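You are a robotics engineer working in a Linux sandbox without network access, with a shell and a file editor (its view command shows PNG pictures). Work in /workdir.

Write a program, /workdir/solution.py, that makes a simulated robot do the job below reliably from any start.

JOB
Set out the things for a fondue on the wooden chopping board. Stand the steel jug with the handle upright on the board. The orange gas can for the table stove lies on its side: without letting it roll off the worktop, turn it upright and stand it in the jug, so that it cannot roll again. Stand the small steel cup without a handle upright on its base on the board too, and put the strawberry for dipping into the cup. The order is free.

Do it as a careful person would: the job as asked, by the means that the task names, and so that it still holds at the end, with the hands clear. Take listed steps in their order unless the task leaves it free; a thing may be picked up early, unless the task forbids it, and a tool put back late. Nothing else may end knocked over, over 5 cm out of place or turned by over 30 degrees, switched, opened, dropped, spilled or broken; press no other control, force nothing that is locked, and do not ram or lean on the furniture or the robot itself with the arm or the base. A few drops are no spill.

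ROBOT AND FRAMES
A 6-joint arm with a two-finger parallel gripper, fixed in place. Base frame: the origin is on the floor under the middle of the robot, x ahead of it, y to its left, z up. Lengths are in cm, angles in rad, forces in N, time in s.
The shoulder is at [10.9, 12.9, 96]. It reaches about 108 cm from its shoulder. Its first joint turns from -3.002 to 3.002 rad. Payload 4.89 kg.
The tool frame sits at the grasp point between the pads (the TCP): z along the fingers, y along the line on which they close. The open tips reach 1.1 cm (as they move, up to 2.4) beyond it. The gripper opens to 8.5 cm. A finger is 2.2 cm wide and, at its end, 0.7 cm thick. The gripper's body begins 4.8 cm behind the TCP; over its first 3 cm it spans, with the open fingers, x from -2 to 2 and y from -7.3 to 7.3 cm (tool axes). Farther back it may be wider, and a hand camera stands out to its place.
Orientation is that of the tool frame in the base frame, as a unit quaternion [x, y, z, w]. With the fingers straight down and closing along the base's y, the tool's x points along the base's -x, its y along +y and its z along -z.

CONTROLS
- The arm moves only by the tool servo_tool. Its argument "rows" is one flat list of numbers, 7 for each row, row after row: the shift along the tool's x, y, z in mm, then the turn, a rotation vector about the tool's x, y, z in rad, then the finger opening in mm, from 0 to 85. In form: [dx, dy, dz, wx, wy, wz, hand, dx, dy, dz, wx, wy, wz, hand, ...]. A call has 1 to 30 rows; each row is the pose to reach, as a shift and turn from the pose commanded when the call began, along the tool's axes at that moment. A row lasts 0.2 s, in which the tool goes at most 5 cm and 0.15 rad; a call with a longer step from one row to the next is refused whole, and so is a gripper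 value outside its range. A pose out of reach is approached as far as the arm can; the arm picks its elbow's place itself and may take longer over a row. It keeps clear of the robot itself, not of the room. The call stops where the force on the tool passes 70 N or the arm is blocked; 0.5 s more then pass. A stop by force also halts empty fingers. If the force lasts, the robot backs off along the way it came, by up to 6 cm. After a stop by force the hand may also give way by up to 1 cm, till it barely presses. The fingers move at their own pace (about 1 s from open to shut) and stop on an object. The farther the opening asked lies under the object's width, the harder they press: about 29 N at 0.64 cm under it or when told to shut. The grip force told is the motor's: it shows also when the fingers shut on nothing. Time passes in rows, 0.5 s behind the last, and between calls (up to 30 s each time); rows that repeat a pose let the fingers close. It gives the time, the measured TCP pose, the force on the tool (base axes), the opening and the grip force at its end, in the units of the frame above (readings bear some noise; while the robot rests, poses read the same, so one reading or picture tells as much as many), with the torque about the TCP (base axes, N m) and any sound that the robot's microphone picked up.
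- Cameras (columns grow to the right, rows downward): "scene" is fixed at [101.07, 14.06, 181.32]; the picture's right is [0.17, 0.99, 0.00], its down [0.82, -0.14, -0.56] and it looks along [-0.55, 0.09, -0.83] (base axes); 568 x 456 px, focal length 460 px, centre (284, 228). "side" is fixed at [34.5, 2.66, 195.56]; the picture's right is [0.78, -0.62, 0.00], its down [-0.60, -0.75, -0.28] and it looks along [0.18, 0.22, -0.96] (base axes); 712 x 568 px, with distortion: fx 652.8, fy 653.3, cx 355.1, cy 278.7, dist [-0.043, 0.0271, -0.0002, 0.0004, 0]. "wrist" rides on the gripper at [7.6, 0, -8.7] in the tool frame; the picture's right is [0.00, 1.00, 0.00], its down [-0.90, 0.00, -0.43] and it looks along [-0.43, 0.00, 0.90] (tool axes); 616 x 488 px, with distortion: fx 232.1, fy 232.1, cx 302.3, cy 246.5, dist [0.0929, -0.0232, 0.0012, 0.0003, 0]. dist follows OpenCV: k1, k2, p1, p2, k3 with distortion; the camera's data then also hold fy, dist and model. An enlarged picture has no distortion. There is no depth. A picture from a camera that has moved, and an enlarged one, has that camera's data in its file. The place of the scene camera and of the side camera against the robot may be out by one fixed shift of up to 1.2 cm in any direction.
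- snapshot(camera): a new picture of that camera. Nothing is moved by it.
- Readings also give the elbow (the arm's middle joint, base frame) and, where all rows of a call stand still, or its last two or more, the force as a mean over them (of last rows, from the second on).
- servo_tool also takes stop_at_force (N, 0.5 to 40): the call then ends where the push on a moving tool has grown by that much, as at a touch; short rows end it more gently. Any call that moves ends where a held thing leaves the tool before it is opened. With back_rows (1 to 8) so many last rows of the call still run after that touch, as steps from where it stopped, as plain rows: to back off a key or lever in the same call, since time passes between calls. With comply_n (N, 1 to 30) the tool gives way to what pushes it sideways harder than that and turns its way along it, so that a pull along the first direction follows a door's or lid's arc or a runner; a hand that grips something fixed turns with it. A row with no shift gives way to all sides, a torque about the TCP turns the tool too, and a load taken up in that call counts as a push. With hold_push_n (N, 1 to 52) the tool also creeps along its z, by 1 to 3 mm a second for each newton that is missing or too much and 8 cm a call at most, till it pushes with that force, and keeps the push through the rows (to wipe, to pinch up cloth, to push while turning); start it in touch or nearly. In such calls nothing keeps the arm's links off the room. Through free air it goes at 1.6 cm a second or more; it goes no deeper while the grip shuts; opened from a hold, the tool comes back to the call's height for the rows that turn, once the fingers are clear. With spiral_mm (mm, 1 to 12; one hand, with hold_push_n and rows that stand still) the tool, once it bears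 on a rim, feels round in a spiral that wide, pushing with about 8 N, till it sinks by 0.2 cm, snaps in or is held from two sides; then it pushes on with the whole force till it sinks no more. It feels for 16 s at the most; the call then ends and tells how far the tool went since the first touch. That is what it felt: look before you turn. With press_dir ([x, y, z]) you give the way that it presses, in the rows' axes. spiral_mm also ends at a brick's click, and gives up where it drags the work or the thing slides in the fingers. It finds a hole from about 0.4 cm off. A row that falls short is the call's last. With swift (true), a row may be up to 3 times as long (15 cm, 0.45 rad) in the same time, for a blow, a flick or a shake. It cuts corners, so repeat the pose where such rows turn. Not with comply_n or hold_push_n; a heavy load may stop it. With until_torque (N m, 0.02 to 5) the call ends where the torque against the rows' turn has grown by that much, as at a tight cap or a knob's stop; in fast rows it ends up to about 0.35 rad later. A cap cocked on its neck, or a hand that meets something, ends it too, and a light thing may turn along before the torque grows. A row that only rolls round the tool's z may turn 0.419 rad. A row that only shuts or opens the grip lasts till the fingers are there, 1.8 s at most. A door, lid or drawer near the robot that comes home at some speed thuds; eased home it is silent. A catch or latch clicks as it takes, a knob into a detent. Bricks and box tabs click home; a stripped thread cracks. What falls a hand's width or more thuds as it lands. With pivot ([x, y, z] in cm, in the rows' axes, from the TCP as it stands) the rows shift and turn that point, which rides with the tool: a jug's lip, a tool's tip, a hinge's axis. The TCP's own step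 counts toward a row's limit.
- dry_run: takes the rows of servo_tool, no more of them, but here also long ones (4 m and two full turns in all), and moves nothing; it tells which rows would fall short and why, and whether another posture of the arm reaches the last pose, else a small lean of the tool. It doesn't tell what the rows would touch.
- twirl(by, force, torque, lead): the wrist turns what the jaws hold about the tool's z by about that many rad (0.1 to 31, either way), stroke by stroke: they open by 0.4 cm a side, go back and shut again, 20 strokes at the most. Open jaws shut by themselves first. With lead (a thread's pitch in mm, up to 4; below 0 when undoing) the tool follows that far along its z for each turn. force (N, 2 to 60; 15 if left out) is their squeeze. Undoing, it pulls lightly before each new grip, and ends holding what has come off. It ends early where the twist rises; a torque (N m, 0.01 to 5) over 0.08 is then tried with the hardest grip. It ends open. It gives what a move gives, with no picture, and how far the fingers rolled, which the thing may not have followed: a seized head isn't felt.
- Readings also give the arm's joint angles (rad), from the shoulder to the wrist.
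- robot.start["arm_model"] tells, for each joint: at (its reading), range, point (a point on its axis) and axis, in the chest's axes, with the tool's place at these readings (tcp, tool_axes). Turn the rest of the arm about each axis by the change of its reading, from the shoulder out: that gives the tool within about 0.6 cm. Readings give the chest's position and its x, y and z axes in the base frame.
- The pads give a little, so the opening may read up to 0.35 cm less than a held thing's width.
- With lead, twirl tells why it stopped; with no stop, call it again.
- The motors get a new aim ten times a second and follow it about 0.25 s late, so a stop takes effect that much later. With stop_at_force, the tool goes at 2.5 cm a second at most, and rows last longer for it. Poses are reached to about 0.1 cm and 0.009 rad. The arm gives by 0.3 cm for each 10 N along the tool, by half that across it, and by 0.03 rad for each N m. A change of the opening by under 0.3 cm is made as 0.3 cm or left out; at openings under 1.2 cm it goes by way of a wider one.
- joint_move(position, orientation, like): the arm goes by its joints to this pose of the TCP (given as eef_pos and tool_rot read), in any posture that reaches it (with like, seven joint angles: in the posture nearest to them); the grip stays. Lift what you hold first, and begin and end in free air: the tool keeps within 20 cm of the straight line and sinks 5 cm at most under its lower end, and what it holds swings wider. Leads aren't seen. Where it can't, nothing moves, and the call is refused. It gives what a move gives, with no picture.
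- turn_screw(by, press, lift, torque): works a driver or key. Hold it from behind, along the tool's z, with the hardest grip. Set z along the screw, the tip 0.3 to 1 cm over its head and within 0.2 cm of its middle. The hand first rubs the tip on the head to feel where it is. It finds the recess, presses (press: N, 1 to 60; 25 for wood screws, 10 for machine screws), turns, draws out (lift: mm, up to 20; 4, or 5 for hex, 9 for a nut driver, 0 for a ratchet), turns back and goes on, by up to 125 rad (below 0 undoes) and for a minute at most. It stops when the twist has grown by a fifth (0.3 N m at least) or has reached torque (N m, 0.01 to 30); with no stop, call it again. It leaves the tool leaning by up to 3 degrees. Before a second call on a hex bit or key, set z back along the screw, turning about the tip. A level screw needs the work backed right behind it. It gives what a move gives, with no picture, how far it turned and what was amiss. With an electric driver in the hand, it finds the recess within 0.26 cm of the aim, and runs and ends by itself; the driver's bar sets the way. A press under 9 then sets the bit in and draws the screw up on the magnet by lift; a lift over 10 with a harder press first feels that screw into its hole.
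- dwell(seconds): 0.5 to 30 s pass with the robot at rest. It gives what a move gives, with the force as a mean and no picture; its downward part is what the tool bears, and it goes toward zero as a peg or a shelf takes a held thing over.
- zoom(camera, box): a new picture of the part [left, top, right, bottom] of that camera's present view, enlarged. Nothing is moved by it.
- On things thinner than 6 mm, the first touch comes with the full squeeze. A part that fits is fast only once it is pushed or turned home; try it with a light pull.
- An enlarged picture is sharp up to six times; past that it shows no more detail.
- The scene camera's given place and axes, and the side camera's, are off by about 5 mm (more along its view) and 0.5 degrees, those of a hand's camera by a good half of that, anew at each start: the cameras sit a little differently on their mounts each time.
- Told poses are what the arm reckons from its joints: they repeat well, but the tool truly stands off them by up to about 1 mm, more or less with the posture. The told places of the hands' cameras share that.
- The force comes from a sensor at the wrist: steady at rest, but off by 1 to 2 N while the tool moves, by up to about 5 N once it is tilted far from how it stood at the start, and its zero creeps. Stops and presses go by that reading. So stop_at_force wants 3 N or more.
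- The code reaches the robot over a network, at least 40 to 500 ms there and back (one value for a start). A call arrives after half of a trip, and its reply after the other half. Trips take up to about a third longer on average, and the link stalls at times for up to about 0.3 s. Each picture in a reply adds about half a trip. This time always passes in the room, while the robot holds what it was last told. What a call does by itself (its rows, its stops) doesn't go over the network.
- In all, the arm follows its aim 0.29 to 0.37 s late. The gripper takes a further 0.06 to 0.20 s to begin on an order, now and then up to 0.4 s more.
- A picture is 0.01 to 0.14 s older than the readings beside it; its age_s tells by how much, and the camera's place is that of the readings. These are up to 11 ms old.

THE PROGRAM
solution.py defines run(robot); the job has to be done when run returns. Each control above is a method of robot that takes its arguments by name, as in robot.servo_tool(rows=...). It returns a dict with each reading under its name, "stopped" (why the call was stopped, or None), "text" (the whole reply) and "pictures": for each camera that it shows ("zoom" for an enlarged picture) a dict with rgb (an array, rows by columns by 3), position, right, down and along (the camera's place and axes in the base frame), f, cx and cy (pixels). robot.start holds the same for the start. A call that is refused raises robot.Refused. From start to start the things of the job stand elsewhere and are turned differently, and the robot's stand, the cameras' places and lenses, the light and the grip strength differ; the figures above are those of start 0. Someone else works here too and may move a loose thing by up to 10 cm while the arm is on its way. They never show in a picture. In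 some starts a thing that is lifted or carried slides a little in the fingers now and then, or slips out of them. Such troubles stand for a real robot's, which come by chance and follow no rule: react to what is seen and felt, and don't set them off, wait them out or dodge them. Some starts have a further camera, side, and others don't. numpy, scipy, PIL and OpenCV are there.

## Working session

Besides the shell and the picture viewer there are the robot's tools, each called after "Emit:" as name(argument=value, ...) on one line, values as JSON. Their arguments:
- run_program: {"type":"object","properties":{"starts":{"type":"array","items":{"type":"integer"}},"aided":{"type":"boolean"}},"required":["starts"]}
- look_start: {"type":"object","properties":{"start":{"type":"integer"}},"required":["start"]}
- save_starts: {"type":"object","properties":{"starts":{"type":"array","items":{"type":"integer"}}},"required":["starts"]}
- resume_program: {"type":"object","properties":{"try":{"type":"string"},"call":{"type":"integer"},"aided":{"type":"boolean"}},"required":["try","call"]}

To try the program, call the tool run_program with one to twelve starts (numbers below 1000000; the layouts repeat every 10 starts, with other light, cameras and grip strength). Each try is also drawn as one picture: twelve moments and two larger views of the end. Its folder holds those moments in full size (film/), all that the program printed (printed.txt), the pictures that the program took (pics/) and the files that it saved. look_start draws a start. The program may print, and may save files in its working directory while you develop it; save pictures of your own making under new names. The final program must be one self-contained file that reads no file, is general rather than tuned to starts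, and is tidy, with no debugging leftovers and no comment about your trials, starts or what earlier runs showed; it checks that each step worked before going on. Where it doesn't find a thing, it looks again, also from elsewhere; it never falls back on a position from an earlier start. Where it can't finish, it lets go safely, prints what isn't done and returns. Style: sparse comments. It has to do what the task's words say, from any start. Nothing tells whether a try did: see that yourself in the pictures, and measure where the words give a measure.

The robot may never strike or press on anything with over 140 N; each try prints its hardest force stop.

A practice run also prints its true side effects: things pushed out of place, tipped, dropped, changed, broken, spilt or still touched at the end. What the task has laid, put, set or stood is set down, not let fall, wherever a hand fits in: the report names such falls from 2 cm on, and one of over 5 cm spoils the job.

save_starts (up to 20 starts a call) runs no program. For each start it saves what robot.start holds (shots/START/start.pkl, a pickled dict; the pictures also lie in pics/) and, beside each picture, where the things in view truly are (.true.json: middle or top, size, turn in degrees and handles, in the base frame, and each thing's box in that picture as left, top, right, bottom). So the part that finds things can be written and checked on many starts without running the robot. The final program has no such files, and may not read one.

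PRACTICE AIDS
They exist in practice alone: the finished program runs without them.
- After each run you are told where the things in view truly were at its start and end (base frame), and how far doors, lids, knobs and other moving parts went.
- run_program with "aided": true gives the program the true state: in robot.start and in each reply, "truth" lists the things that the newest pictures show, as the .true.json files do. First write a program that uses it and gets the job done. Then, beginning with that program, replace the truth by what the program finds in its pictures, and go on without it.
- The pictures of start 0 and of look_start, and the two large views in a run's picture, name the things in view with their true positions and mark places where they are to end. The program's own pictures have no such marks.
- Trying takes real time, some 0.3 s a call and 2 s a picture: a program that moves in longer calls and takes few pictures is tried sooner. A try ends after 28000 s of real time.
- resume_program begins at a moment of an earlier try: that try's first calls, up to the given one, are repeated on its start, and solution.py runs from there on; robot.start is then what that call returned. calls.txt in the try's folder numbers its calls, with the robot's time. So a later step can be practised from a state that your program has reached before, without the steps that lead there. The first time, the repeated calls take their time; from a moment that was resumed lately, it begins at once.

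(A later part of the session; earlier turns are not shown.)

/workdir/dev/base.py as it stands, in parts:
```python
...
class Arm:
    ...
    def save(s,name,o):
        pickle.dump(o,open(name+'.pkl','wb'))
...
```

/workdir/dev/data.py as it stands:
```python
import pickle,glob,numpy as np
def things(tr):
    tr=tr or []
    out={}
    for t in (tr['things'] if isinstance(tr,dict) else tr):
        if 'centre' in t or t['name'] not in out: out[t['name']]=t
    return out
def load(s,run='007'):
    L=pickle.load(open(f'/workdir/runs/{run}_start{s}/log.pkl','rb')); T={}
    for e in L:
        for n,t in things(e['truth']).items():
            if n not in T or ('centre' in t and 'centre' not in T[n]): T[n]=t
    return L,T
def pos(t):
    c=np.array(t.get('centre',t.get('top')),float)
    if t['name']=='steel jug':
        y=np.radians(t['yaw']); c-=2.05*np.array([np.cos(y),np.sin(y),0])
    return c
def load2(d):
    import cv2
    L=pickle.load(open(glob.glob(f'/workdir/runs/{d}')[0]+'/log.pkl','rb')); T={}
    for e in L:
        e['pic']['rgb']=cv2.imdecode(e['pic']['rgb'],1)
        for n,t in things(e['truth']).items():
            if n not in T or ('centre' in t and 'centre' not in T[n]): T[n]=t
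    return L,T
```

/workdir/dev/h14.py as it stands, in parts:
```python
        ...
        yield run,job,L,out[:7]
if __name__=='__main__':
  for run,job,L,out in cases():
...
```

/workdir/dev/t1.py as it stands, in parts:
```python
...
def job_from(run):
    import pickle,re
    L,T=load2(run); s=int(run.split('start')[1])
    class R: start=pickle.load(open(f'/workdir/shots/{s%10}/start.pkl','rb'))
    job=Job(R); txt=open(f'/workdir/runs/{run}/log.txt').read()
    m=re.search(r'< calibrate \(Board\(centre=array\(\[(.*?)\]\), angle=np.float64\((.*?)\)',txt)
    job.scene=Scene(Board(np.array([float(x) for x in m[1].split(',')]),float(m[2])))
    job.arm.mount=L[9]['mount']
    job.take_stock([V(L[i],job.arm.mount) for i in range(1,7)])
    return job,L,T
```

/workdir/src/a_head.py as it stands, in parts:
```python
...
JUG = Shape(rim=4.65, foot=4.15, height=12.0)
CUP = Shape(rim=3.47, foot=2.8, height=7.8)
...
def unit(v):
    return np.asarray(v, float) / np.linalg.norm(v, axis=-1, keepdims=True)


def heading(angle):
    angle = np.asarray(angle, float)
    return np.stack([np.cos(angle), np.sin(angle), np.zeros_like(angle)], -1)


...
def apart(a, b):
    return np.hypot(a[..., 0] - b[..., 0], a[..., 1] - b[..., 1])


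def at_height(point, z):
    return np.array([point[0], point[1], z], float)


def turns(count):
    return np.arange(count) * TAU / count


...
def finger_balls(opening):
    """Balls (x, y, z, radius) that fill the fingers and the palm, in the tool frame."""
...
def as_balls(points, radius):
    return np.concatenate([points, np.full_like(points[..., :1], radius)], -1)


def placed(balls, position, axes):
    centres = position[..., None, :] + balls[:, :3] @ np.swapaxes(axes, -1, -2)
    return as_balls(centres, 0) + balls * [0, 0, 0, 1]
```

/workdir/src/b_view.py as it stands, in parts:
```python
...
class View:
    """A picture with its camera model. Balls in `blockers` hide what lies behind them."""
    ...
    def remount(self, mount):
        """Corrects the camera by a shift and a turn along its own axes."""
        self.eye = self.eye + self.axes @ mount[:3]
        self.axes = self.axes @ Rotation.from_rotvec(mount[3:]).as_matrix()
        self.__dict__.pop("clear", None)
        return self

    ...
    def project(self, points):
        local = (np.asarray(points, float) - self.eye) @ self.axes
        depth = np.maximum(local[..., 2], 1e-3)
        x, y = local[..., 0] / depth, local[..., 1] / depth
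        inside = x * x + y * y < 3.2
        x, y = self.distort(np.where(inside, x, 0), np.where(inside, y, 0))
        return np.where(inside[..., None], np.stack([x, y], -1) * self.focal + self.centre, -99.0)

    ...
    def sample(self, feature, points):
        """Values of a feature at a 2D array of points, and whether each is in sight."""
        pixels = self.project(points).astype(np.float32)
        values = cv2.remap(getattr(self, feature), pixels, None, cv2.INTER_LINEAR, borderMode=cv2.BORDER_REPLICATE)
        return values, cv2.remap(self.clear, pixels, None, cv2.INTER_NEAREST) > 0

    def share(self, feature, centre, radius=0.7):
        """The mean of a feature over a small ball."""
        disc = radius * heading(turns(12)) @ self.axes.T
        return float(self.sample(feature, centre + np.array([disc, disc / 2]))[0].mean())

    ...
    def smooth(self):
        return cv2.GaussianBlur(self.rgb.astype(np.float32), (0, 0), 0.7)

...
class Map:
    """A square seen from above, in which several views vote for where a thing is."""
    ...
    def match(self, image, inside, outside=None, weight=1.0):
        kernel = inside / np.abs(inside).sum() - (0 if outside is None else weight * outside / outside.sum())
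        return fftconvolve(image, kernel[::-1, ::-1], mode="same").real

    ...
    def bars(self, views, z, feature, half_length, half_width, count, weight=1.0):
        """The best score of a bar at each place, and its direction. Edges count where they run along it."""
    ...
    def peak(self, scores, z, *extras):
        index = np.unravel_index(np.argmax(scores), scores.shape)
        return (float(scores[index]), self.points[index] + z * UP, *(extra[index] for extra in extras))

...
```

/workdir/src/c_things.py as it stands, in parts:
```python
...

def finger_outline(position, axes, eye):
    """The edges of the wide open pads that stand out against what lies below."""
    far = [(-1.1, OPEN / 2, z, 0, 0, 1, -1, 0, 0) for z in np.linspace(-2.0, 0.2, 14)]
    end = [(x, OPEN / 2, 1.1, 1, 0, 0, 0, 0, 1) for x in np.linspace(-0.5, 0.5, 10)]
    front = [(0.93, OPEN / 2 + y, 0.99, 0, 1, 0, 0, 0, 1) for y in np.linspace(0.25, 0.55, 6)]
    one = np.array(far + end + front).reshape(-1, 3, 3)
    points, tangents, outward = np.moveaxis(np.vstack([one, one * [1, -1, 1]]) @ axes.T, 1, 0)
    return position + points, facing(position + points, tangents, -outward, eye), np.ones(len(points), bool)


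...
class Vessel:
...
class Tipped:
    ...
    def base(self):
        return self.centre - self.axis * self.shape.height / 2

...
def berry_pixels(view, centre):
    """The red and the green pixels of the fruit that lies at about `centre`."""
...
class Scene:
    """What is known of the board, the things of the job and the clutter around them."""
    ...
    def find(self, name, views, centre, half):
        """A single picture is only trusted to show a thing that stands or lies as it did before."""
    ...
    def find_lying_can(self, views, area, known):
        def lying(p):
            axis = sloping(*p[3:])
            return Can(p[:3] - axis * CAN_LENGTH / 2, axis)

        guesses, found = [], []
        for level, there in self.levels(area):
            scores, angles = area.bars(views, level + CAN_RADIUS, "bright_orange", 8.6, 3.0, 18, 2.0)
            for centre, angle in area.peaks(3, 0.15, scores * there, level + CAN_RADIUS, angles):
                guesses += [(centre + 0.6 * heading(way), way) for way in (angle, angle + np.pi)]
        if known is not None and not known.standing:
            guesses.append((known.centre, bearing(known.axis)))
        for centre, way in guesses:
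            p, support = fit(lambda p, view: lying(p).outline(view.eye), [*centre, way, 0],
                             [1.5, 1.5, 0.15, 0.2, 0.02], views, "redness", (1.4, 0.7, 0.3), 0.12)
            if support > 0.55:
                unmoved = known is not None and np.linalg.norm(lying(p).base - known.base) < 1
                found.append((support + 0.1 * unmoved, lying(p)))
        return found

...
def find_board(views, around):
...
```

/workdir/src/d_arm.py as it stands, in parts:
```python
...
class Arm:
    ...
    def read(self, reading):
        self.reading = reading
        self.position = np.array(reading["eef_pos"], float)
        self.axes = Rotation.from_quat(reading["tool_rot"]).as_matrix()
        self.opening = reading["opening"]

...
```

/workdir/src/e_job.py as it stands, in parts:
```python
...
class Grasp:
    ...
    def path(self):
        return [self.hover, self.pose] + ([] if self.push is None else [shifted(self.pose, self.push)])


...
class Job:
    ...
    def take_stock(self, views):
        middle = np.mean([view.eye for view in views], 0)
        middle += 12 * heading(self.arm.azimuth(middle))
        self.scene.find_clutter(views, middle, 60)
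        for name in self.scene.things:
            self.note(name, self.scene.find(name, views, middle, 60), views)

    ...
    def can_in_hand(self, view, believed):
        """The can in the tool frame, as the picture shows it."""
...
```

View /workdir/runs/028_start62/film.png

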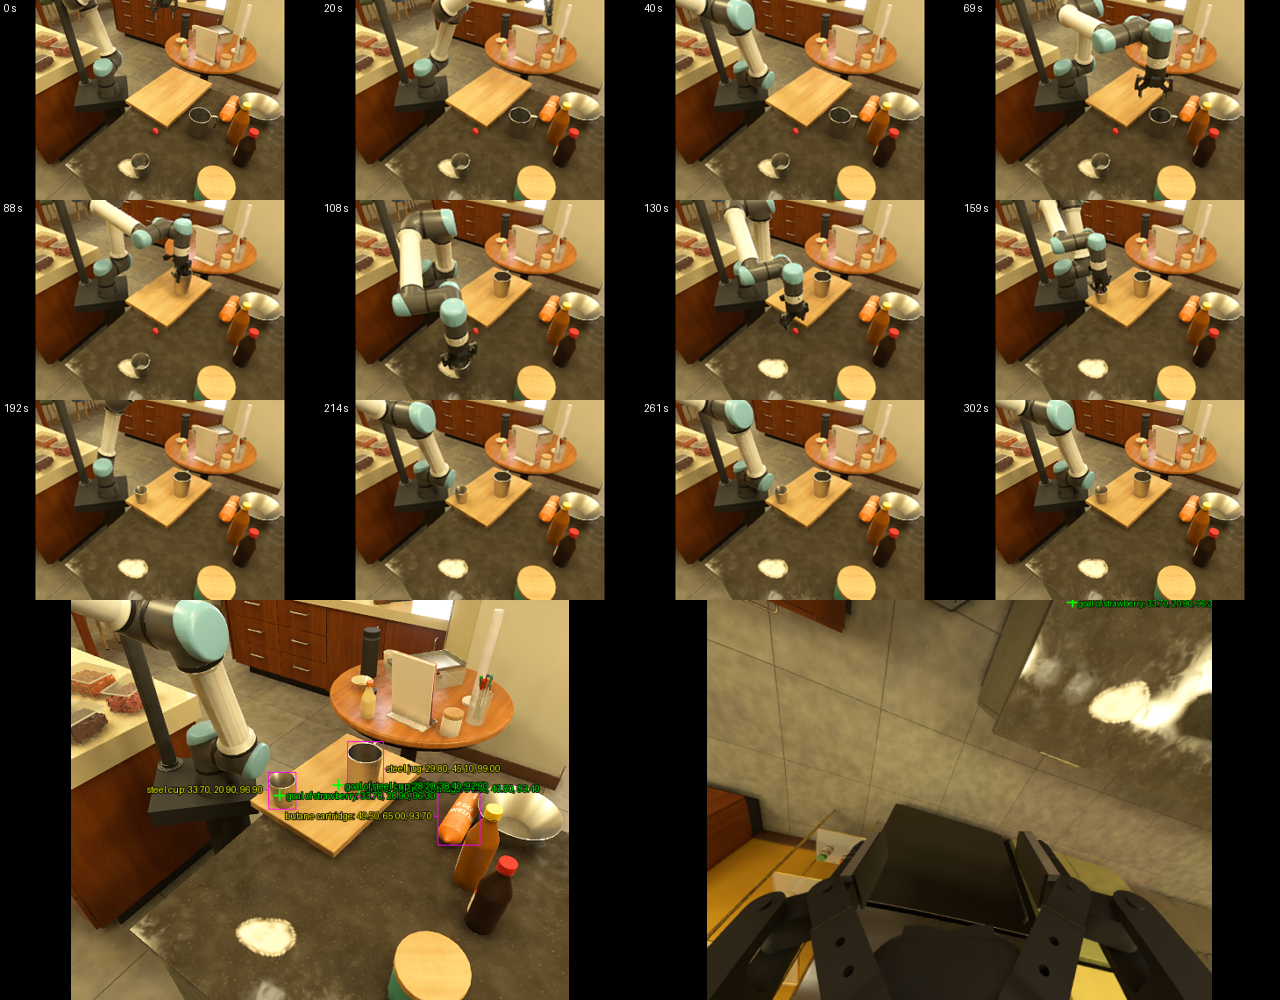

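```bash
cd /workdir && cat > dev/t2.py <<'EOF'
exec(open('/workdir/dev/t1.py').read())
import json
def pics_of(run):
    out=[]
    for f in sorted(glob.glob(f'/workdir/runs/{run}/pics/*_wrist.json')):
        p=json.load(open(f)); p['rgb']=cv2.imread(f[:-4]+'png')[...,::-1].copy(); p['n']=int(os.path.basename(f)[:3]); out.append(p)
    return out
def tool_of(p):
    cam=np.column_stack([unit(p[k]) for k in ('right','down','along')])
    loc=np.column_stack([[0,1,0],unit([-0.903,0,-0.429]),unit([-0.429,0,0.903])])
    R=cam@loc.T
    return np.array(p['position'])-R@[7.6,0,-8.7],R
def W(p,opening=8.5):
    pos,R=tool_of(p); return View(p,placed(finger_balls(opening),pos,R))
EOF
cat > dev/h18.py <<'EOF'
exec(open('dev/t2.py').read())
P=pics_of('028_start62'); print([p['n'] for p in P])
views=[W(p) for p in P[2:8]]
board=find_board([W(P[1])],at_height(P[1]['position'],93)); print(board)
sc=Scene(board)
_f=fit
def fit(*a,**k):
    r=_f(*a,**k); print('fit',a[4],r); return r
mid=np.mean([v.eye for v in views],0)+[8,8,0]
area=Map(mid,70,0.5)
scores,angles=area.bars(views,sc.worktop+3.2,'bright_orange',8.6,3.0,18,2.0)
print(area.peak(scores,93.7,angles), area.peak(np.where(apart(area.points,np.array([49.5,65]))<3,scores,-1),93.7,angles))
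print(sc.find('can',views,mid,60))
rows=[]
for v in views:
    c,r=v.project(np.array([49.5,65,93.7])).astype(int)
    def crop(im): return cv2.resize(cv2.getRectSubPix(im,(120,120),(float(c),float(r))),None,fx=2,fy=2,interpolation=cv2.INTER_NEAREST)
    g=lambda x:cv2.cvtColor((np.clip(x,0,1)*255).astype(np.uint8),cv2.COLOR_GRAY2BGR)
    rows.append(np.vstack([crop(v.rgb[...,::-1].copy()),crop(g(v.orange)),crop(g(v.bright_orange)),crop(g(v.redness))]))
    print(v.rgb[r-2:r+3,c-2:c+3].reshape(-1,3).mean(0) if 0<c<616 and 0<r<488 else None)
cv2.imwrite('v/h18.png',np.hstack(rows))
EOF
export OMP_NUM_THREADS=1 OPENBLAS_NUM_THREADS=1; python3 dev/h18.py
```

```text
[0, 2, 4, 7, 9, 11, 15, 19, 23, 25, 28, 30, 32, 35, 39, 43, 45, 50, 62, 64, 67, 71, 83, 85, 88, 92, 93, 102, 104, 107, 108, 110, 111, 113, 114, 121, 123, 128, 130, 132, 135, 137, 139, 142, 144, 146, 148, 151, 153, 158, 160, 162, 165, 167, 169, 173, 175, 177, 179, 181, 183, 188, 190, 192, 194, 197, 200, 202, 204, 207, 209, 211, 214]
Board(centre=array([28.66, 38.57, 92.83]), angle=np.float64(2.265180915531795))
(0.44773243097858934, array([109.22,  53.64,  93.7 ]), np.float64(2.2689280275926285)) (0.34445816632133625, array([48.72, 63.64, 93.7 ]), np.float64(2.617993877991494))
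fit redness (array([-12.78,  49.14,  90.33,   0.  ,   0.  ]), 0.0)
fit redness (array([-8.42, 76.55, 90.33,  0.  , -0.  ]), 0.4)
fit redness (array([108.27,  52.29,  93.5 ,   2.11,   0.  ]), 0.39087947882736157)
fit redness (array([109.62,  51.31,  93.49,   5.32,  -0.  ]), 0.3519736842105263)
fit redness (array([47.63, 65.32, 93.51,  2.6 , -0.  ]), 0.2553191489361702)
fit redness (array([48.87, 63.69, 93.51,  5.86, -0.  ]), 0.3123123123123123)
fit redness (array([103.48,  74.1 ,  93.53,   0.12,  -0.  ]), 0.16666666666666666)
fit redness (array([101.81,  74.22,  93.55,   3.28,   0.01]), 0.16943521594684385)
None
[252.24 236.56 154.24]
[251.4  228.64 132.08]
[252.56 188.04  79.24]
None
[252.08 213.52 120.44]
[251.24 241.8  172.2 ]
```

View /workdir/v/h18.png

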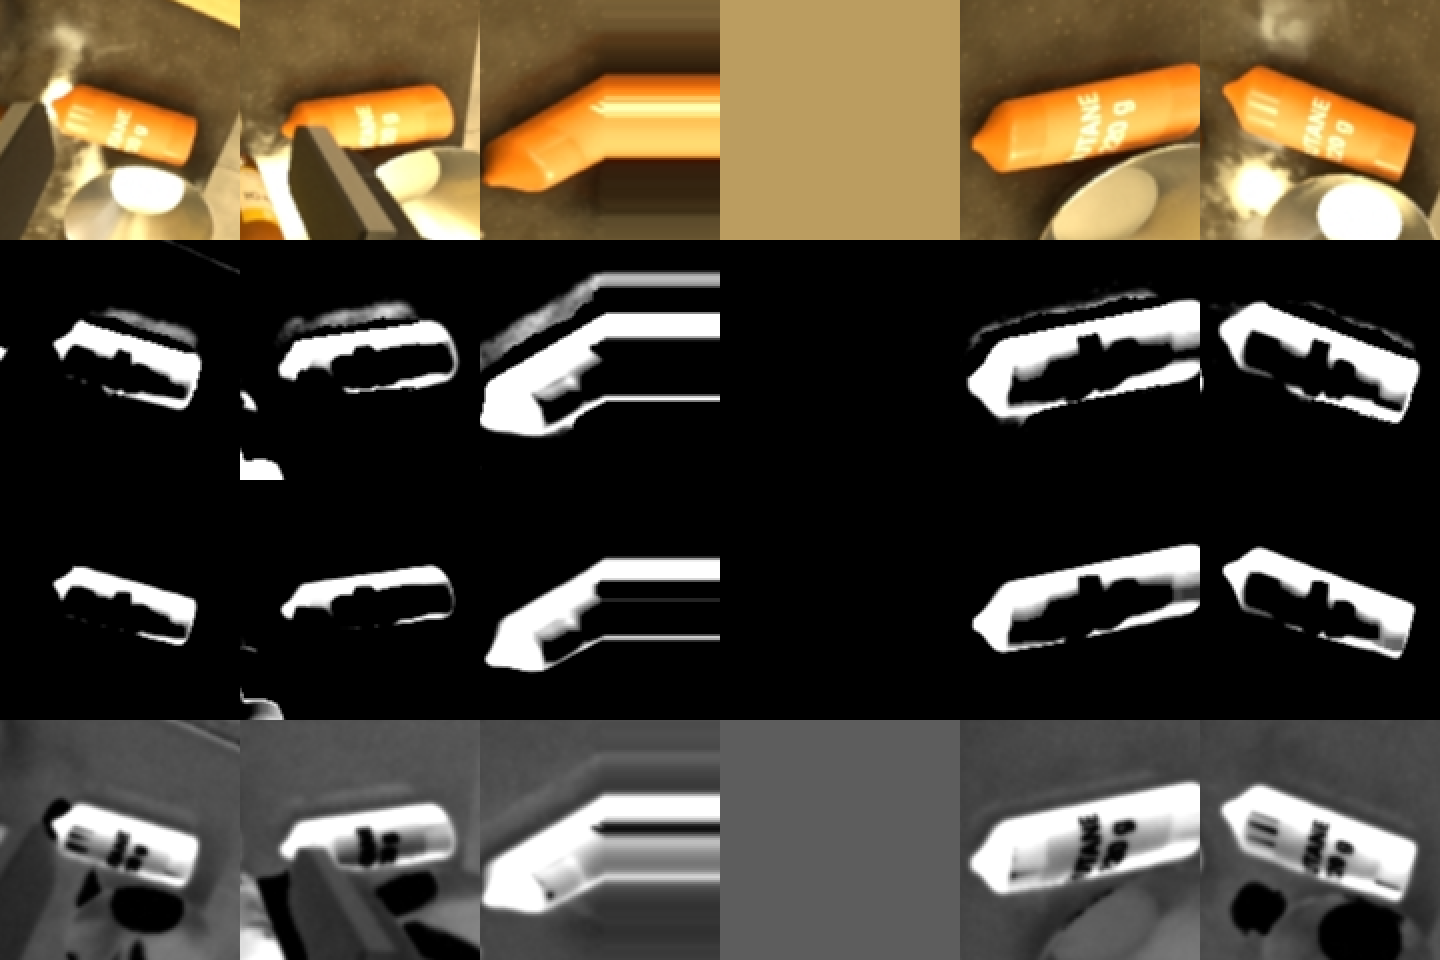

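```bash
cd /workdir && ls shots | tr '\n' ' '; ls shots/0 shots/0/pics; cat dev/data.py
```

```text
0 1 10 11 12 13 14 15 16 17 18 19 2 3 4 5 6 7 8 9 shots/0:
pics
start.pkl

shots/0/pics:
000_scene.json
000_scene.png
000_scene.true.json
000_side.json
000_side.png
000_side.true.json
000_wrist.json
000_wrist.png
000_wrist.true.json
import pickle,glob,numpy as np
def things(tr):
    tr=tr or []
    out={}
    for t in (tr['things'] if isinstance(tr,dict) else tr):
        if 'centre' in t or t['name'] not in out: out[t['name']]=t
    return out
def load(s,run='007'):
    L=pickle.load(open(f'/workdir/runs/{run}_start{s}/log.pkl','rb')); T={}
    for e in L:
        for n,t in things(e['truth']).items():
            if n not in T or ('centre' in t and 'centre' not in T[n]): T[n]=t
    return L,T
def pos(t):
    c=np.array(t.get('centre',t.get('top')),float)
    if t['name']=='steel jug':
        y=np.radians(t['yaw']); c-=2.05*np.array([np.cos(y),np.sin(y),0])
    return c
def load2(d):
    import cv2
    L=pickle.load(open(glob.glob(f'/workdir/runs/{d}')[0]+'/log.pkl','rb')); T={}
    for e in L:
        e['pic']['rgb']=cv2.imdecode(e['pic']['rgb'],1)
        for n,t in things(e['truth']).items():
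            if n not in T or ('centre' in t and 'centre' not in T[n]): T[n]=t
    return L,T
```

Emit:
save_starts(starts=[1000,1001,1002,1003,1004,1005,1006,1007,1008,1009,1010,1011,1012,1013,1014,1015,1016,1017,1018,1019])

```text
shots/1000: start.pkl, pics/000_scene.true.json, pics/000_wrist.true.json, pics/000_side.true.json
shots/1001: start.pkl, pics/000_scene.true.json, pics/000_wrist.true.json, pics/000_side.true.json
shots/1002: start.pkl, pics/000_scene.true.json, pics/000_wrist.true.json, pics/000_side.true.json
shots/1003: start.pkl, pics/000_scene.true.json, pics/000_wrist.true.json, pics/000_side.true.json
shots/1004: start.pkl, pics/000_scene.true.json, pics/000_wrist.true.json, pics/000_side.true.json
shots/1005: start.pkl, pics/000_scene.true.json, pics/000_wrist.true.json, pics/000_side.true.json
shots/1006: start.pkl, pics/000_scene.true.json, pics/000_wrist.true.json, pics/000_side.true.json
shots/1007: start.pkl, pics/000_scene.true.json, pics/000_wrist.true.json, pics/000_side.true.json
shots/1008: start.pkl, pics/000_scene.true.json, pics/000_wrist.true.json, pics/000_side.true.json
shots/1009: start.pkl, pics/000_scene.true.json, pics/000_wrist.true.json, pics/000_side.true.json
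shots/1010: start.pkl, pics/000_scene.true.json, pics/000_wrist.true.json, pics/000_side.true.json
shots/1011: start.pkl, pics/000_scene.true.json, pics/000_wrist.true.json, pics/000_side.true.json
shots/1012: start.pkl, pics/000_scene.true.json, pics/000_wrist.true.json, pics/000_side.true.json
shots/1013: start.pkl, pics/000_scene.true.json, pics/000_wrist.true.json, pics/000_side.true.json
shots/1014: start.pkl, pics/000_scene.true.json, pics/000_wrist.true.json, pics/000_side.true.json
shots/1015: start.pkl, pics/000_scene.true.json, pics/000_wrist.true.json, pics/000_side.true.json
shots/1016: start.pkl, pics/000_scene.true.json, pics/000_wrist.true.json, pics/000_side.true.json
shots/1017: start.pkl, pics/000_scene.true.json, pics/000_wrist.true.json, pics/000_side.true.json
shots/1018: start.pkl, pics/000_scene.true.json, pics/000_wrist.true.json, pics/000_side.true.json
shots/1019: start.pkl, pics/000_scene.true.json, pics/000_wrist.true.json, pics/000_side.true.json
```

```bash
cd /workdir && cat > dev/h19.py <<'EOF'
exec(open('dev/t2.py').read())
seen={}
for f in sorted(glob.glob('runs/*/pics/000_wrist.png'))+sorted(glob.glob('shots/*/pics/000_wrist.png')):
    s=int(f.split('start')[1].split('/')[0]) if 'runs' in f else int(f.split('/')[1]); seen[s]=f
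rows=[]
for s,f in sorted(seen.items()):
    p=json.load(open(f[:-3]+'json')); p['rgb']=cv2.imread(f)[...,::-1].copy(); v=View(p)
    B={0:(37,32.8),1:(39.7,31.2),2:(28.2,38.4),3:(31.1,35.9),4:(33.0,36.4),5:(32.4,37.3),6:(44.9,37.1),7:(40.9,36.5),8:(30.0,33.0),9:(40.8,34.7)}[s%10]
    pts=np.array([*B,92.9])+np.linspace(0,9,6)[:,None,None]*heading(turns(12))
    val,ok=v.sample('smooth',pts)
    rows.append((s,*np.median(val[ok],0),v.rgb.mean()))
rows=np.array(rows); print(len(rows))
o=np.argsort(rows[:,2])
for r in rows[o]: print('%d:(%d,%d,%d|%d)'%tuple(r),end=' ')
EOF
export OMP_NUM_THREADS=1 OPENBLAS_NUM_THREADS=1; python3 dev/h19.py; echo; ls runs/*/log.pkl | wc -l
```

```text
82
1003:(187,139,63|76) 1014:(196,143,68|71) 37:(197,144,65|71) 1007:(193,147,69|68) 1018:(202,147,71|82) 65:(203,147,70|85) 23:(205,150,70|76) 45:(217,153,70|76) 58:(207,155,76|73) 1009:(208,155,75|75) 16:(211,156,73|73) 14:(212,158,77|84) 35:(213,160,75|79) 7:(219,161,75|76) 44:(233,163,75|84) 13:(223,164,81|74) 36:(217,165,82|80) 1010:(229,167,78|82) 1004:(239,168,74|88) 22:(235,168,75|94) 4:(222,168,80|73) 54:(229,168,81|83) 61:(225,169,81|83) 1012:(228,169,82|80) 1008:(224,169,74|83) 12:(232,170,79|86) 28:(232,170,82|88) 18:(234,171,84|89) 1005:(230,171,83|94) 2:(238,172,82|92) 1002:(230,172,81|90) 43:(215,173,86|86) 63:(227,173,94|88) 42:(232,173,88|92) 9:(227,174,88|87) 47:(237,174,84|84) 27:(237,174,85|82) 5:(238,174,83|92) 1011:(230,175,84|88) 31:(217,177,96|86) 0:(238,178,90|87) 68:(249,178,85|86) 33:(248,179,84|90) 24:(237,180,84|90) 64:(254,181,85|88) 21:(236,182,93|88) 32:(245,183,89|88) 69:(250,183,86|94) 15:(250,184,88|92) 34:(251,185,89|91) 26:(254,187,87|83) 1013:(247,187,92|98) 49:(212,187,109|79) 10:(249,190,92|95) 39:(251,190,98|87) 25:(251,190,100|99) 1015:(254,191,94|97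) 1016:(254,191,90|89) 38:(254,192,91|93) 41:(248,193,101|82) 20:(253,193,102|100) 46:(233,193,108|83) 66:(254,194,92|89) 8:(246,194,100|101) 1006:(254,196,106|93) 1019:(241,198,106|89) 67:(253,199,99|87) 1:(254,203,103|96) 60:(254,204,108|102) 29:(254,206,109|103) 1017:(254,207,94|105) 40:(254,211,116|106) 11:(254,213,104|99) 48:(254,214,117|98) 19:(254,227,119|103) 17:(254,228,136|97) 1001:(254,230,126|104) 30:(254,235,143|104) 6:(254,238,115|112) 62:(254,250,121|127) 
82
numpy/_core/fromnumeric.py:3860: RuntimeWarning: Mean of empty slice.
  return _methods._mean(a, axis=axis, dtype=dtype,
numpy/_core/_methods.py:136: RuntimeWarning: invalid value encountered in divide
  ret = um.true_divide(
Traceback (most recent call last):
  File "/workdir/dev/h19.py", line 14, in <module>
    for r in rows[o]: print('%d:(%d,%d,%d|%d)'%tuple(r),end=' ')
                            ~~~~~~~~~~~~~~~~~~^~~~~~~~~
ValueError: cannot convert float NaN to integer
```

```bash
cd /workdir && ls -d runs/01[5-9]_* runs/02[0-7]_* | sed 's/runs\///' | tr '\n' ' '; echo; grep -v "fit " runs/025_start45/log.txt | cut -c1-170 | grep -v servo | grep -v travel | head -120
```

```text
015_start0 015_start3 016_start22 016_start27 017_start22 017_start26 017_start27 017_start28 018_start26 018_start27 018_start28 018_start29 019_start29 019_start30 019_start31 019_start32 019_start33 019_start34 019_start36 019_start37 020_start33 020_start34 021_start30 021_start33 021_start34 021_start38 021_start39 021_start40 021_start41 021_start45 022_start34 023_start34 024_start34 025_start33 025_start34 025_start42 025_start43 025_start44 025_start45 025_start46 025_start47 025_start48 025_start49 026_start42 026_start43 026_start44 026_start45 026_start46 026_start47 026_start48 026_start49 027_start54 027_start58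 
  #2 snapshot pic 0
  #4 snapshot pic 1
  #6 snapshot pic 2
  #9 snapshot pic 3
  #12 snapshot pic 4
  #14 snapshot pic 5
  #16 snapshot pic 6
> take_stock [w35 c1]
< take_stock ({'jug': V([69.76 29.34 90.61] h45), 'can': Can(base=array([42.44, 61.89, 93.75]), axis=array([ 0.71, -0.7 ,  0.01])), 'cup': V([71.43 -0.51 90.53] hNone), '
> calibrate [w40 c4]
  #19 snapshot pic 7
< calibrate (Board(centre=array([32.39, 37.3 , 92.89]), angle=np.float64(2.263001663513997)), array([-0.11,  0.07,  0.16]), array([-0.29, -0.21,  0.02]))
> take_stock [w51 c5]
< take_stock ({'jug': V([70.25 29.27 90.48] h45), 'can': Can(base=array([42.95, 62.07, 93.53]), axis=array([ 0.71, -0.7 ,  0.01])), 'cup': V([71.83 -0.73 90.45] hNone), '
> home_in jug [w55 c7]
> sight jug [w61 c8]
  #21 snapshot pic 8
< sight (0.129475496213355, V([70.15 29.2  90.44] h45))
> sight jug [w65 c8]
  #23 snapshot pic 9
< sight (0.06927224698420677, V([70.18 29.17 90.49] h45))
> sight jug [w74 c8]
  #27 snapshot pic 10
< sight (0.050580427375258134, V([70.15 29.18 90.53] h45))
< home_in Grasp(pose=array([ 66.94,  25.93, 100.49,   2.36,   0.  ]), opening=3.2, widths=(0.15, 1.7), depth=4.7, way=array([0., 0., 1.]), final=True)
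> take jug [w78 c8]
> holds [w78 c8]
< holds True
> holds [w85 c8]
< holds True
< take None
> set_on_board [w85 c8]
> holds [w101 c8]
< holds True
> lower [30.68, 44.6, 102.85, 1.31, -0.0] 2.8 [w101 c8]
> holds [w106 c8]
< holds True
< lower None
> let_go [0.0, 0.0, 1.0] [w106 c8]
< let_go None
> sight jug [w114 c8]
  #37 snapshot pic 11
< sight (0.8049112795775325, V([34.33 43.7  92.89] h345))
< set_on_board None
> home_in can [w115 c8]
> sight can [w122 c9]
  #39 snapshot pic 12
< sight (0.11489437082093115, Can(base=array([43.05, 62.05, 93.58]), axis=array([ 0.71, -0.7 ,  0.  ])))
> sight can [w128 c9]
  #41 snapshot pic 13
< sight (0.03551374628828857, Can(base=array([43.02, 62.04, 93.55]), axis=array([ 0.71, -0.7 ,  0.  ])))
> sight can [w139 c10]
  #45 snapshot pic 14
< sight (0.13089038897011018, Can(base=array([43.03, 62.11, 93.73]), axis=array([ 0.71, -0.71, -0.  ])))
< home_in Grasp(pose=array([52.98, 52.19, 93.62, -0.78, -0.45]), opening=8.5, widths=(5.85, 6.95), depth=5.5, way=array([0., 0., 1.]), final=True)
> take can [w145 c10]
> holds [w145 c10]
< holds True
> holds [w151 c10]
< holds True
< take None
> seek_jug [w151 c10]
> holds [w168 c10]
< holds True
  #50 snapshot pic 15
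> can_in_hand [w170 c10]
< can_in_hand Can(base=array([12.67, -0.03,  5.96]), axis=array([-0.9 ,  0.  , -0.43]))
< seek_jug Can(base=array([12.67, -0.03,  5.96]), axis=array([-0.9 ,  0.  , -0.43]))
> way_into_jug [w170 c11]
< way_into_jug [34.4, 43.74, 107.29, 0.26, 1.13]
> holds [w179 c11]
< holds True
  #52 snapshot pic 16
> can_in_hand [w182 c11]
< can_in_hand Can(base=array([12.69, -0.03,  5.92]), axis=array([-0.9 ,  0.  , -0.43]))
> lower [34.4, 43.74, 107.29, 0.26, 1.13] 2.8 [w182 c11]
> holds [w209 c11]
< holds True
> holds [w212 c11]
< holds True
> holds [w214 c11]
< holds True
< lower None
> let_go [-0.87, -0.23, 0.43] [w214 c11]
< let_go None
> review jug can [w221 c11]
  #61 snapshot pic 17
> sight jug [w228 c11]
< sight (0.3335588250700187, V([34.18 43.99 92.91] h345))
> sight can [w228 c11]
< sight (0.3211295358683344, Can(base=array([34.44, 43.92, 93.09]), axis=array([-0., -0.,  1.])))
< review None
> home_in cup [w228 c11]
> sight cup [w234 c11]
  #63 snapshot pic 18
< sight (0.06612990903096941, V([71.83 -0.68 90.4 ] hNone))
> sight cup [w239 c12]
  #65 snapshot pic 19
< sight (0.08894332257197335, V([71.85 -0.66 90.48] hNone))
> sight cup [w244 c12]
  #67 snapshot pic 20
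< sight (0.02296095240491512, V([71.87 -0.68 90.49] hNone))
> sight cup [w252 c12]
  #71 snapshot pic 21
< sight (0.03319054955626662, V([71.86 -0.69 90.52] hNone))
< home_in Grasp(pose=array([71.87, -0.68, 97.49,  0.  ,  0.  ]), opening=8.5, widths=(5.8, 7.5), depth=1.9000000000000001, way=array([0., 0., 1.]), final=True)
> take cup [w258 c12]
> holds [w258 c12]
< holds True
> holds [w262 c12]
< holds True
< take None
> set_on_board [w262 c12]
> holds [w278 c12]
< holds True
> lower [40.05, 28.07, 99.86, 0.0, -0.0] 2.8 [w278 c12]
> holds [w285 c12]
< holds True
< lower None
> let_go [0.0, 0.0, 1.0] [w285 c12]
```

```bash
cd /workdir && cat > dev/light.py <<'EOF'
import sys
exec(open('/workdir/dev/t2.py').read())
import re,pickle
from numpy import array
def VV(s):
    m=re.match(r'V\(\[(.*?)\] h',s); return np.array([float(x) for x in m[1].split()])
def parse(run):
    ev=[]; pic=None; lines=[l for l in open(f'/workdir/runs/{run}/log.txt') if 'fit ' not in l]
    for l in lines:
        m=re.search(r'(snapshot|zoom) pic (\d+)',l)
        if m: pic=int(m[2])
        if l.startswith('> sight'): name=l.split()[2]
        if l.startswith('< sight') and not l.startswith('< sight (None'):
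            r=l[l.index(',')+2:].strip()[:-1]
            th=Vessel(JUG if name=='jug' else CUP,VV(r)) if r.startswith('V(') else eval(r)
            ev.append(('sight',name,pic,th))
        if l.startswith('< can_in_hand Can'): ev.append(('hand','can',pic,eval(l[14:])))
        if l.startswith('< holds True') and prev.startswith('  #') and 'snapshot' in prev: ev.append(('holds','berry',pic,None))
        if l.startswith('< gauge_berry ['): ev.append(('gauge','berry',pic,eval(l[14:])))
        prev=l
    return ev
def relit(e,g):
    return dict(e,pic=dict(e['pic'],rgb=np.clip(e['pic']['rgb']*np.array(g),0,255).astype(np.uint8)))
def pos_of(t): return None if t is None else t.base if isinstance(t,Can) else t.centre
def check(run,conds,parts='sc'):
    job,L,T=job_from(run); mount=job.arm.mount; sc=job.scene; ev=parse(run)
    ref=dict(sc.things); refcl=[r[0] for r in sc.clutter]; board=sc.board
    pts=board.centre+np.linspace(0,9,6)[:,None,None]*heading(turns(12)); val,ok=V(L[1],mount).sample('smooth',pts); base=np.median(val[ok],0)
    for green,(kr,kb) in conds:
        g=green/base[1]*np.array([kr,1,kb]); out=[]
        if 's' in parts:
            b=find_board([V(relit(L[0],g))],at_height(L[0]['pic']['position'],93))
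            if b is None or apart(b.centre,board.centre)>1.5: out.append('BOARD')
            sc.things=dict.fromkeys(ref); job.take_stock([V(relit(L[i],g),mount) for i in range(1,7)])
            for n in ref:
                t=sc.things[n]
                if t is None or type(t)!=type(ref[n]) or np.linalg.norm(pos_of(t)-pos_of(ref[n]))>0.8: out.append('SURVEY-'+n+('' if t is None else '%.1f'%np.linalg.norm(pos_of(t)-pos_of(ref[n]))))
            cl=[r[0] for r in sc.clutter]
            for r in refcl:
                if not any(np.linalg.norm(r-x)<2 for x in cl): out.append('lost%s'%r[:2].round())
            for r in cl:
                if not any(np.linalg.norm(r-x)<2 for x in refcl): out.append('extra%s'%r[:2].round())
        if 'c' in parts:
          for kind,name,i,th in ev:
            e=relit(L[i],g)
            if kind=='sight':
                sc.things[name]=th
                held=None
                if e['load']=='berry': held=as_balls(np.array([[0,0,1.8]]),1.4)
                balls=finger_balls(e['open']) if held is None else np.vstack([finger_balls(e['open']),held])
                v=View(e['pic'],placed(balls,e['p'],e['R'])).remount(mount)
                t=sc.find(name,[v],th.centre,13)
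                d=None if t is None else np.linalg.norm(pos_of(t)-pos_of(th))
                if d is None or d>0.35: out.append('%s@%d:%s'%(name,i,d if d is None else round(d,1)))
                if name=='berry' and t is not None and abs(np.sin(t.angle-th.angle))>0.3 and th.angle!=0: out.append('angle@%d'%i)
            elif kind=='hand':
                job.arm.position,job.arm.axes=e['p'],e['R']
                try: d=np.linalg.norm(job.can_in_hand(V(e,mount,False),th).base-th.base)
                except Setback: d=None
                if d is None or d>0.3: out.append('hand@%d:%s'%(i,d if d is None else round(d,1)))
            elif kind=='holds':
                v=V(e,mount); c=e['p']+e['R']@[0,0,1.8]; s=v.share('red',c)+v.share('green',c)
                if s<0.7: out.append('holds@%d:%.2f'%(i,s))
            elif kind=='gauge':
                def gg(e):
                    v=View(e['pic']).remount(mount); c=sc.things['berry'].centre
                    rays=v.rays(np.vstack(list(berry_pixels(v,c))))@e['R']; eye=(v.eye-e['p'])@e['R']; dist=np.linalg.norm(((c-v.eye)@e['R'])[[0,2]])
                    return np.ptp(np.percentile(eye[1]+dist*rays[:,1]/np.hypot(rays[:,0],rays[:,2]),[0.05,99.95]))
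                d=gg(e)-gg(L[i])
                if abs(d)>0.04: out.append('gauge%+.2f'%d)
        print(run,base.round(),green,(kr,kb),' '.join(dict.fromkeys(out)),flush=True)
RUNS='019_start31 025_start42 025_start43 025_start44 025_start45 019_start36 019_start37 027_start58 025_start49'.split()
if __name__=='__main__':
    conds=eval(sys.argv[1])
    for r in (sys.argv[3:] or RUNS): check(r,conds,sys.argv[2])
EOF
export OMP_NUM_THREADS=1 OPENBLAS_NUM_THREADS=1; time python3 dev/light.py "[(125,(1,1)),(250,(1,1)),(280,(1,1))]" sc
```

```text
019_start31 [214. 178.  99.] 125 (1, 1) SURVEY-can lost[77. 41.] jug@79:None jug@80:None
019_start31 [214. 178.  99.] 250 (1, 1) SURVEY-can lost[100.  22.] jug@79:None
019_start31 [214. 178.  99.] 280 (1, 1) BOARD SURVEY-can lost[100.  22.] hand@77:0.4 hand@78:0.3 jug@79:None
025_start42 [216. 160.  80.] 125 (1, 1) 
025_start42 [216. 160.  80.] 250 (1, 1) SURVEY-can25.9
025_start42 [216. 160.  80.] 280 (1, 1) SURVEY-can25.9 lost[66. 60.] extra[-7. 51.]
025_start43 [194. 159.  82.] 125 (1, 1) lost[72. 55.]
025_start43 [194. 159.  82.] 250 (1, 1) SURVEY-can lost[72. 55.] extra[44. 41.]
025_start43 [194. 159.  82.] 280 (1, 1) BOARD SURVEY-can lost[94. 35.] lost[72. 55.] extra[44. 41.]
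025_start44 [213. 150.  68.] 125 (1, 1) berry@25:0.4 angle@25
025_start44 [213. 150.  68.] 250 (1, 1) SURVEY-can25.9 cup@35:0.4
025_start44 [213. 150.  68.] 280 (1, 1) SURVEY-can25.9 cup@35:0.5 cup@36:0.4
025_start45 [224. 160.  76.] 125 (1, 1) 
025_start45 [224. 160.  76.] 250 (1, 1) SURVEY-can
025_start45 [224. 160.  76.] 280 (1, 1) BOARD SURVEY-can25.9 can@36:None
019_start36 [227. 175.  90.] 125 (1, 1) lost[106.  29.] lost[84. 49.]
019_start36 [227. 175.  90.] 250 (1, 1) 
019_start36 [227. 175.  90.] 280 (1, 1) SURVEY-can can@35:None
019_start37 [209. 157.  74.] 125 (1, 1) lost[67. 51.]
019_start37 [209. 157.  74.] 250 (1, 1) SURVEY-can
019_start37 [209. 157.  74.] 280 (1, 1) SURVEY-can jug@17:None
027_start58 [210. 155.  74.] 125 (1, 1) 
027_start58 [210. 155.  74.] 250 (1, 1) SURVEY-can25.9 can@20:23.4 can@28:1.9 can@29:1.3 can@35:None
027_start58 [210. 155.  74.] 280 (1, 1) SURVEY-can25.9 can@20:None can@28:0.5 can@29:1.2 can@35:None
025_start49 [244. 208. 118.] 125 (1, 1) BOARD SURVEY-can lost[100.  36.] lost[ 9. 60.] angle@33
025_start49 [244. 208. 118.] 250 (1, 1) lost[ 9. 60.] extra[77. 55.]
025_start49 [244. 208. 118.] 280 (1, 1) lost[ 9. 60.] extra[77. 54.]
real	3m54.737s
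user	3m35.827s
sys	0m13.591s
```

```bash
cd /workdir && cat > dev/h20.py <<'EOF'
exec(open('dev/t2.py').read())
B={0:(37,32.8),1:(39.7,31.2),2:(28.2,38.4),3:(31.1,35.9),4:(33.0,36.4),5:(32.4,37.3),6:(44.9,37.1),7:(40.9,36.5),8:(30.0,33.0),9:(40.8,34.7)}
seen={}
for d in sorted(glob.glob('runs/0*_start*')):
    n=int(d[5:8]); s=int(d.split('start')[1])
    if n>=9 and len(glob.glob(d+'/pics/*_wrist.json'))>8: seen.setdefault(s,d[5:])
import pickle
R=[]; store={}
for s,run in sorted(seen.items()):
    P=[]
    for f in sorted(glob.glob(f'/workdir/runs/{run}/pics/*_wrist.json'))[:9]:
        p=json.load(open(f)); p['rgb']=cv2.imread(f[:-4]+'png')[...,::-1].copy(); P.append(p)
    if not all(p['position'][2]>138 for p in P[1:8]): continue
    store[s]=run
    vs=[W(p) for p in P[1:8]]
    def med(pts,vs):
        out=[]
        for v in vs:
            val,ok=v.sample('smooth',pts); out.append(val[ok])
        return np.median(np.vstack(out),0)
    c=np.array([*B[s%10],92.9])
    b=med(c+np.linspace(0,12,6)[:,None,None]*heading(turns(12)),vs)
    w=med(c+[35,-5,-2.5]+np.linspace(0,20,10)[:,None,None]*heading(turns(24)),vs)
    m1=np.median(vs[0].smooth[vs[0].clear>0],0); m6=np.median(np.vstack([v.smooth[v.clear>0][::7] for v in vs[1:]]),0)
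    R.append([s,*b,*w,*m1,*m6]); print(s,run,b.round(),w.round(),(b/w).round(2),(b/m1).round(2),(b/m6).round(2))
R=np.array(R); np.save('v/h20.npy',R); pickle.dump(store,open('v/h20.pkl','wb'))
ok=R[:,1]<248
for k in (4,7,10):
    q=np.log(R[ok,1:4]/R[ok,k:k+3]); print(np.exp(q.mean(0)),q.std(0)*100,(q[:,0]-q[:,1]).std()*100,(q[:,2]-q[:,1]).std()*100)
q=np.log(R[ok,1:4]); print(np.exp(q.mean(0)),q.std(0)*100,(q[:,0]-q[:,1]).std()*100,(q[:,2]-q[:,1]).std()*100)
EOF
export OMP_NUM_THREADS=1 OPENBLAS_NUM_THREADS=1; time python3 dev/h20.py
```

```text
0 011_start0 [224. 167.  82.] [82. 65. 37.] [2.75 2.57 2.22] [1.6  1.42 1.24] [1.92 1.76 1.54]
1 012_start1 [248. 194.  99.] [88. 72. 42.] [2.81 2.68 2.37] [1.75 1.57 1.44] [2.01 1.87 1.72]
2 012_start2 [250. 179.  86.] [99. 75. 41.] [2.52 2.39 2.08] [1.6  1.51 1.2 ] [1.84 1.72 1.58]
4 012_start4 [226. 171.  81.] [76. 63. 35.] [2.96 2.73 2.32] [1.82 1.61 1.38] [2.14 1.93 1.71]
6 012_start6 [255. 227. 113.] [110.  87.  50.] [2.32 2.61 2.24] [1.45 1.54 1.26] [1.65 1.75 1.5 ]
7 012_start7 [218. 158.  74.] [78. 62. 34.] [2.81 2.56 2.2 ] [1.8  1.56 1.36] [2.02 1.8  1.59]
8 012_start8 [244. 192.  98.] [91. 74. 42.] [2.7  2.59 2.31] [1.67 1.53 1.41] [1.86 1.78 1.7 ]
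9 012_start9 [216. 168.  87.] [87. 69. 39.] [2.49 2.43 2.2 ] [1.79 1.7  1.59] [1.89 1.82 1.64]
20 013_start20 [253. 191.  97.] [92. 74. 44.] [2.76 2.59 2.19] [1.76 1.6  1.36] [1.9  1.74 1.52]
22 013_start22 [243. 175.  81.] [87. 69. 38.] [2.78 2.55 2.13] [1.66 1.51 1.15] [2.07 1.82 1.61]
26 017_start26 [246. 180.  83.] [84. 66. 36.] [2.93 2.72 2.31] [1.88 1.64 1.34] [2.02 1.8  1.55]
27 016_start27 [230. 167.  79.] [83. 66. 38.] [2.76 2.52 2.1 ] [1.65 1.45 1.23] [1.99 1.78 1.52]
28 017_start28 [241. 177.  85.] [81. 66. 38.] [2.98 2.68 2.21] [1.75 1.55 1.28] [2.1  1.86 1.65]
29 018_start29 [255. 202. 107.] [113.  86.  49.] [2.25 2.36 2.19] [1.67 1.64 1.6 ] [1.77 1.79 1.71]
30 019_start30 [254. 223. 123.] [106.  87.  52.] [2.41 2.58 2.38] [1.49 1.53 1.41] [1.67 1.75 1.75]
31 019_start31 [221. 184.  99.] [88. 70. 38.] [2.51 2.65 2.58] [1.62 1.59 1.61] [1.84 1.87 1.83]
32 019_start32 [201. 148.  71.] [75. 61. 35.] [2.67 2.44 2.03] [1.46 1.32 1.02] [1.98 1.76 1.57]
33 019_start33 [241. 173.  81.] [85. 66. 36.] [2.83 2.61 2.22] [1.79 1.55 1.32] [2.09 1.89 1.66]
34 019_start34 [236. 173.  81.] [85. 68. 38.] [2.77 2.56 2.13] [1.68 1.46 1.27] [2.03 1.86 1.63]
36 019_start36 [221. 169.  86.] [74. 61. 36.] [2.98 2.78 2.38] [1.8  1.56 1.23] [2.09 1.82 1.55]
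37 019_start37 [209. 156.  73.] [74. 61. 33.] [2.82 2.56 2.19] [1.83 1.58 1.32] [2.04 1.81 1.56]
38 021_start38 [237. 180.  86.] [84. 70. 41.] [2.81 2.57 2.09] [1.86 1.61 1.39] [1.95 1.76 1.55]
39 021_start39 [254. 201. 100.] [102.  79.  45.] [2.49 2.53 2.22] [1.68 1.65 1.42] [1.96 1.93 1.73]
40 021_start40 [254. 225. 123.] [111.  88.  51.] [2.29 2.55 2.39] [1.59 1.7  1.57] [1.56 1.67 1.63]
41 021_start41 [238. 178.  84.] [82. 65. 36.] [2.89 2.72 2.31] [1.86 1.7  1.48] [2.1  1.94 1.69]
42 025_start42 [224. 163.  81.] [81. 65. 38.] [2.75 2.51 2.13] [1.63 1.47 1.14] [1.94 1.74 1.52]
43 025_start43 [209. 171.  86.] [76. 67. 40.] [2.74 2.54 2.13] [1.66 1.47 1.21] [2.04 1.87 1.61]
44 025_start44 [213. 149.  66.] [74. 56. 29.] [2.87 2.64 2.27] [1.8  1.57 1.34] [2.03 1.81 1.6 ]
45 021_start45 [214. 151.  70.] [65. 50. 27.] [3.27 3.   2.6 ] [1.72 1.49 1.18] [2.08 1.82 1.66]
46 025_start46 [238. 185.  95.] [89. 71. 40.] [2.67 2.62 2.38] [1.72 1.56 1.37] [1.89 1.76 1.62]
47 025_start47 [233. 170.  81.] [83. 67. 37.] [2.82 2.54 2.16] [1.89 1.62 1.36] [2.02 1.79 1.55]
48 025_start48 [240. 174.  85.] [86. 68. 39.] [2.78 2.55 2.17] [1.61 1.5  1.3 ] [1.87 1.75 1.54]
49 025_start49 [210. 180. 101.] [87. 77. 49.] [2.42 2.33 2.07] [1.73 1.59 1.49] [1.89 1.76 1.63]
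54 027_start54 [234. 173.  82.] [83. 67. 38.] [2.82 2.6  2.17] [1.89 1.64 1.45] [2.04 1.87 1.69]
58 027_start58 [209. 153.  73.] [72. 59. 34.] [2.92 2.57 2.15] [1.79 1.54 1.31] [1.93 1.71 1.54]
60 028_start60 [253. 201. 109.] [91. 74. 45.] [2.79 2.7  2.43] [1.68 1.54 1.34] [1.88 1.76 1.68]
61 028_start61 [229. 170.  81.] [77. 61. 34.] [2.98 2.78 2.38] [1.99 1.71 1.6 ] [2.08 1.9  1.74]
62 028_start62 [255. 229. 110.] [123.  99.  55.] [2.08 2.33 2.02] [1.2  1.35 1.08] [1.57 1.76 1.58]
63 028_start63 [225. 172.  92.] [86. 70. 45.] [2.6  2.45 2.03] [1.57 1.38 1.18] [1.93 1.77 1.53]
64 028_start64 [238. 169.  79.] [86. 66. 38.] [2.78 2.55 2.09] [2.12 1.87 1.53] [2.05 1.85 1.58]
65 028_start65 [208. 153.  74.] [66. 52. 30.] [3.17 2.93 2.5 ] [1.84 1.65 1.28] [1.92 1.71 1.47]
66 028_start66 [254. 190.  92.] [90. 70. 40.] [2.84 2.7  2.31] [1.83 1.63 1.35] [2.03 1.83 1.57]
67 028_start67 [252. 190.  94.] [89. 75. 44.] [2.82 2.54 2.13] [1.82 1.59 1.4 ] [2.03 1.83 1.59]
68 028_start68 [231. 164.  80.] [79. 63. 37.] [2.92 2.62 2.16] [1.63 1.44 1.25] [1.97 1.77 1.61]
69 028_start69 [245. 180.  84.] [97. 74. 39.] [2.53 2.42 2.17] [1.69 1.52 1.35] [1.95 1.82 1.65]
[2.8  2.6  2.23] [6.23 5.09 6.2 ] 3.203206366213543 3.55320118700791
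[1.75 1.55 1.33] [ 7.21  6.63 10.14] 2.9443043823502526 6.191042010426071
[1.99 1.81 1.61] [4.   3.15 4.64] 3.0021885434805644 3.162295775777544
[227.33 169.9   82.5 ] [5.79 6.76 9.92] 4.523685736983363 4.907267230573533
real	0m21.428s
user	0m14.425s
sys	0m0.689s
```

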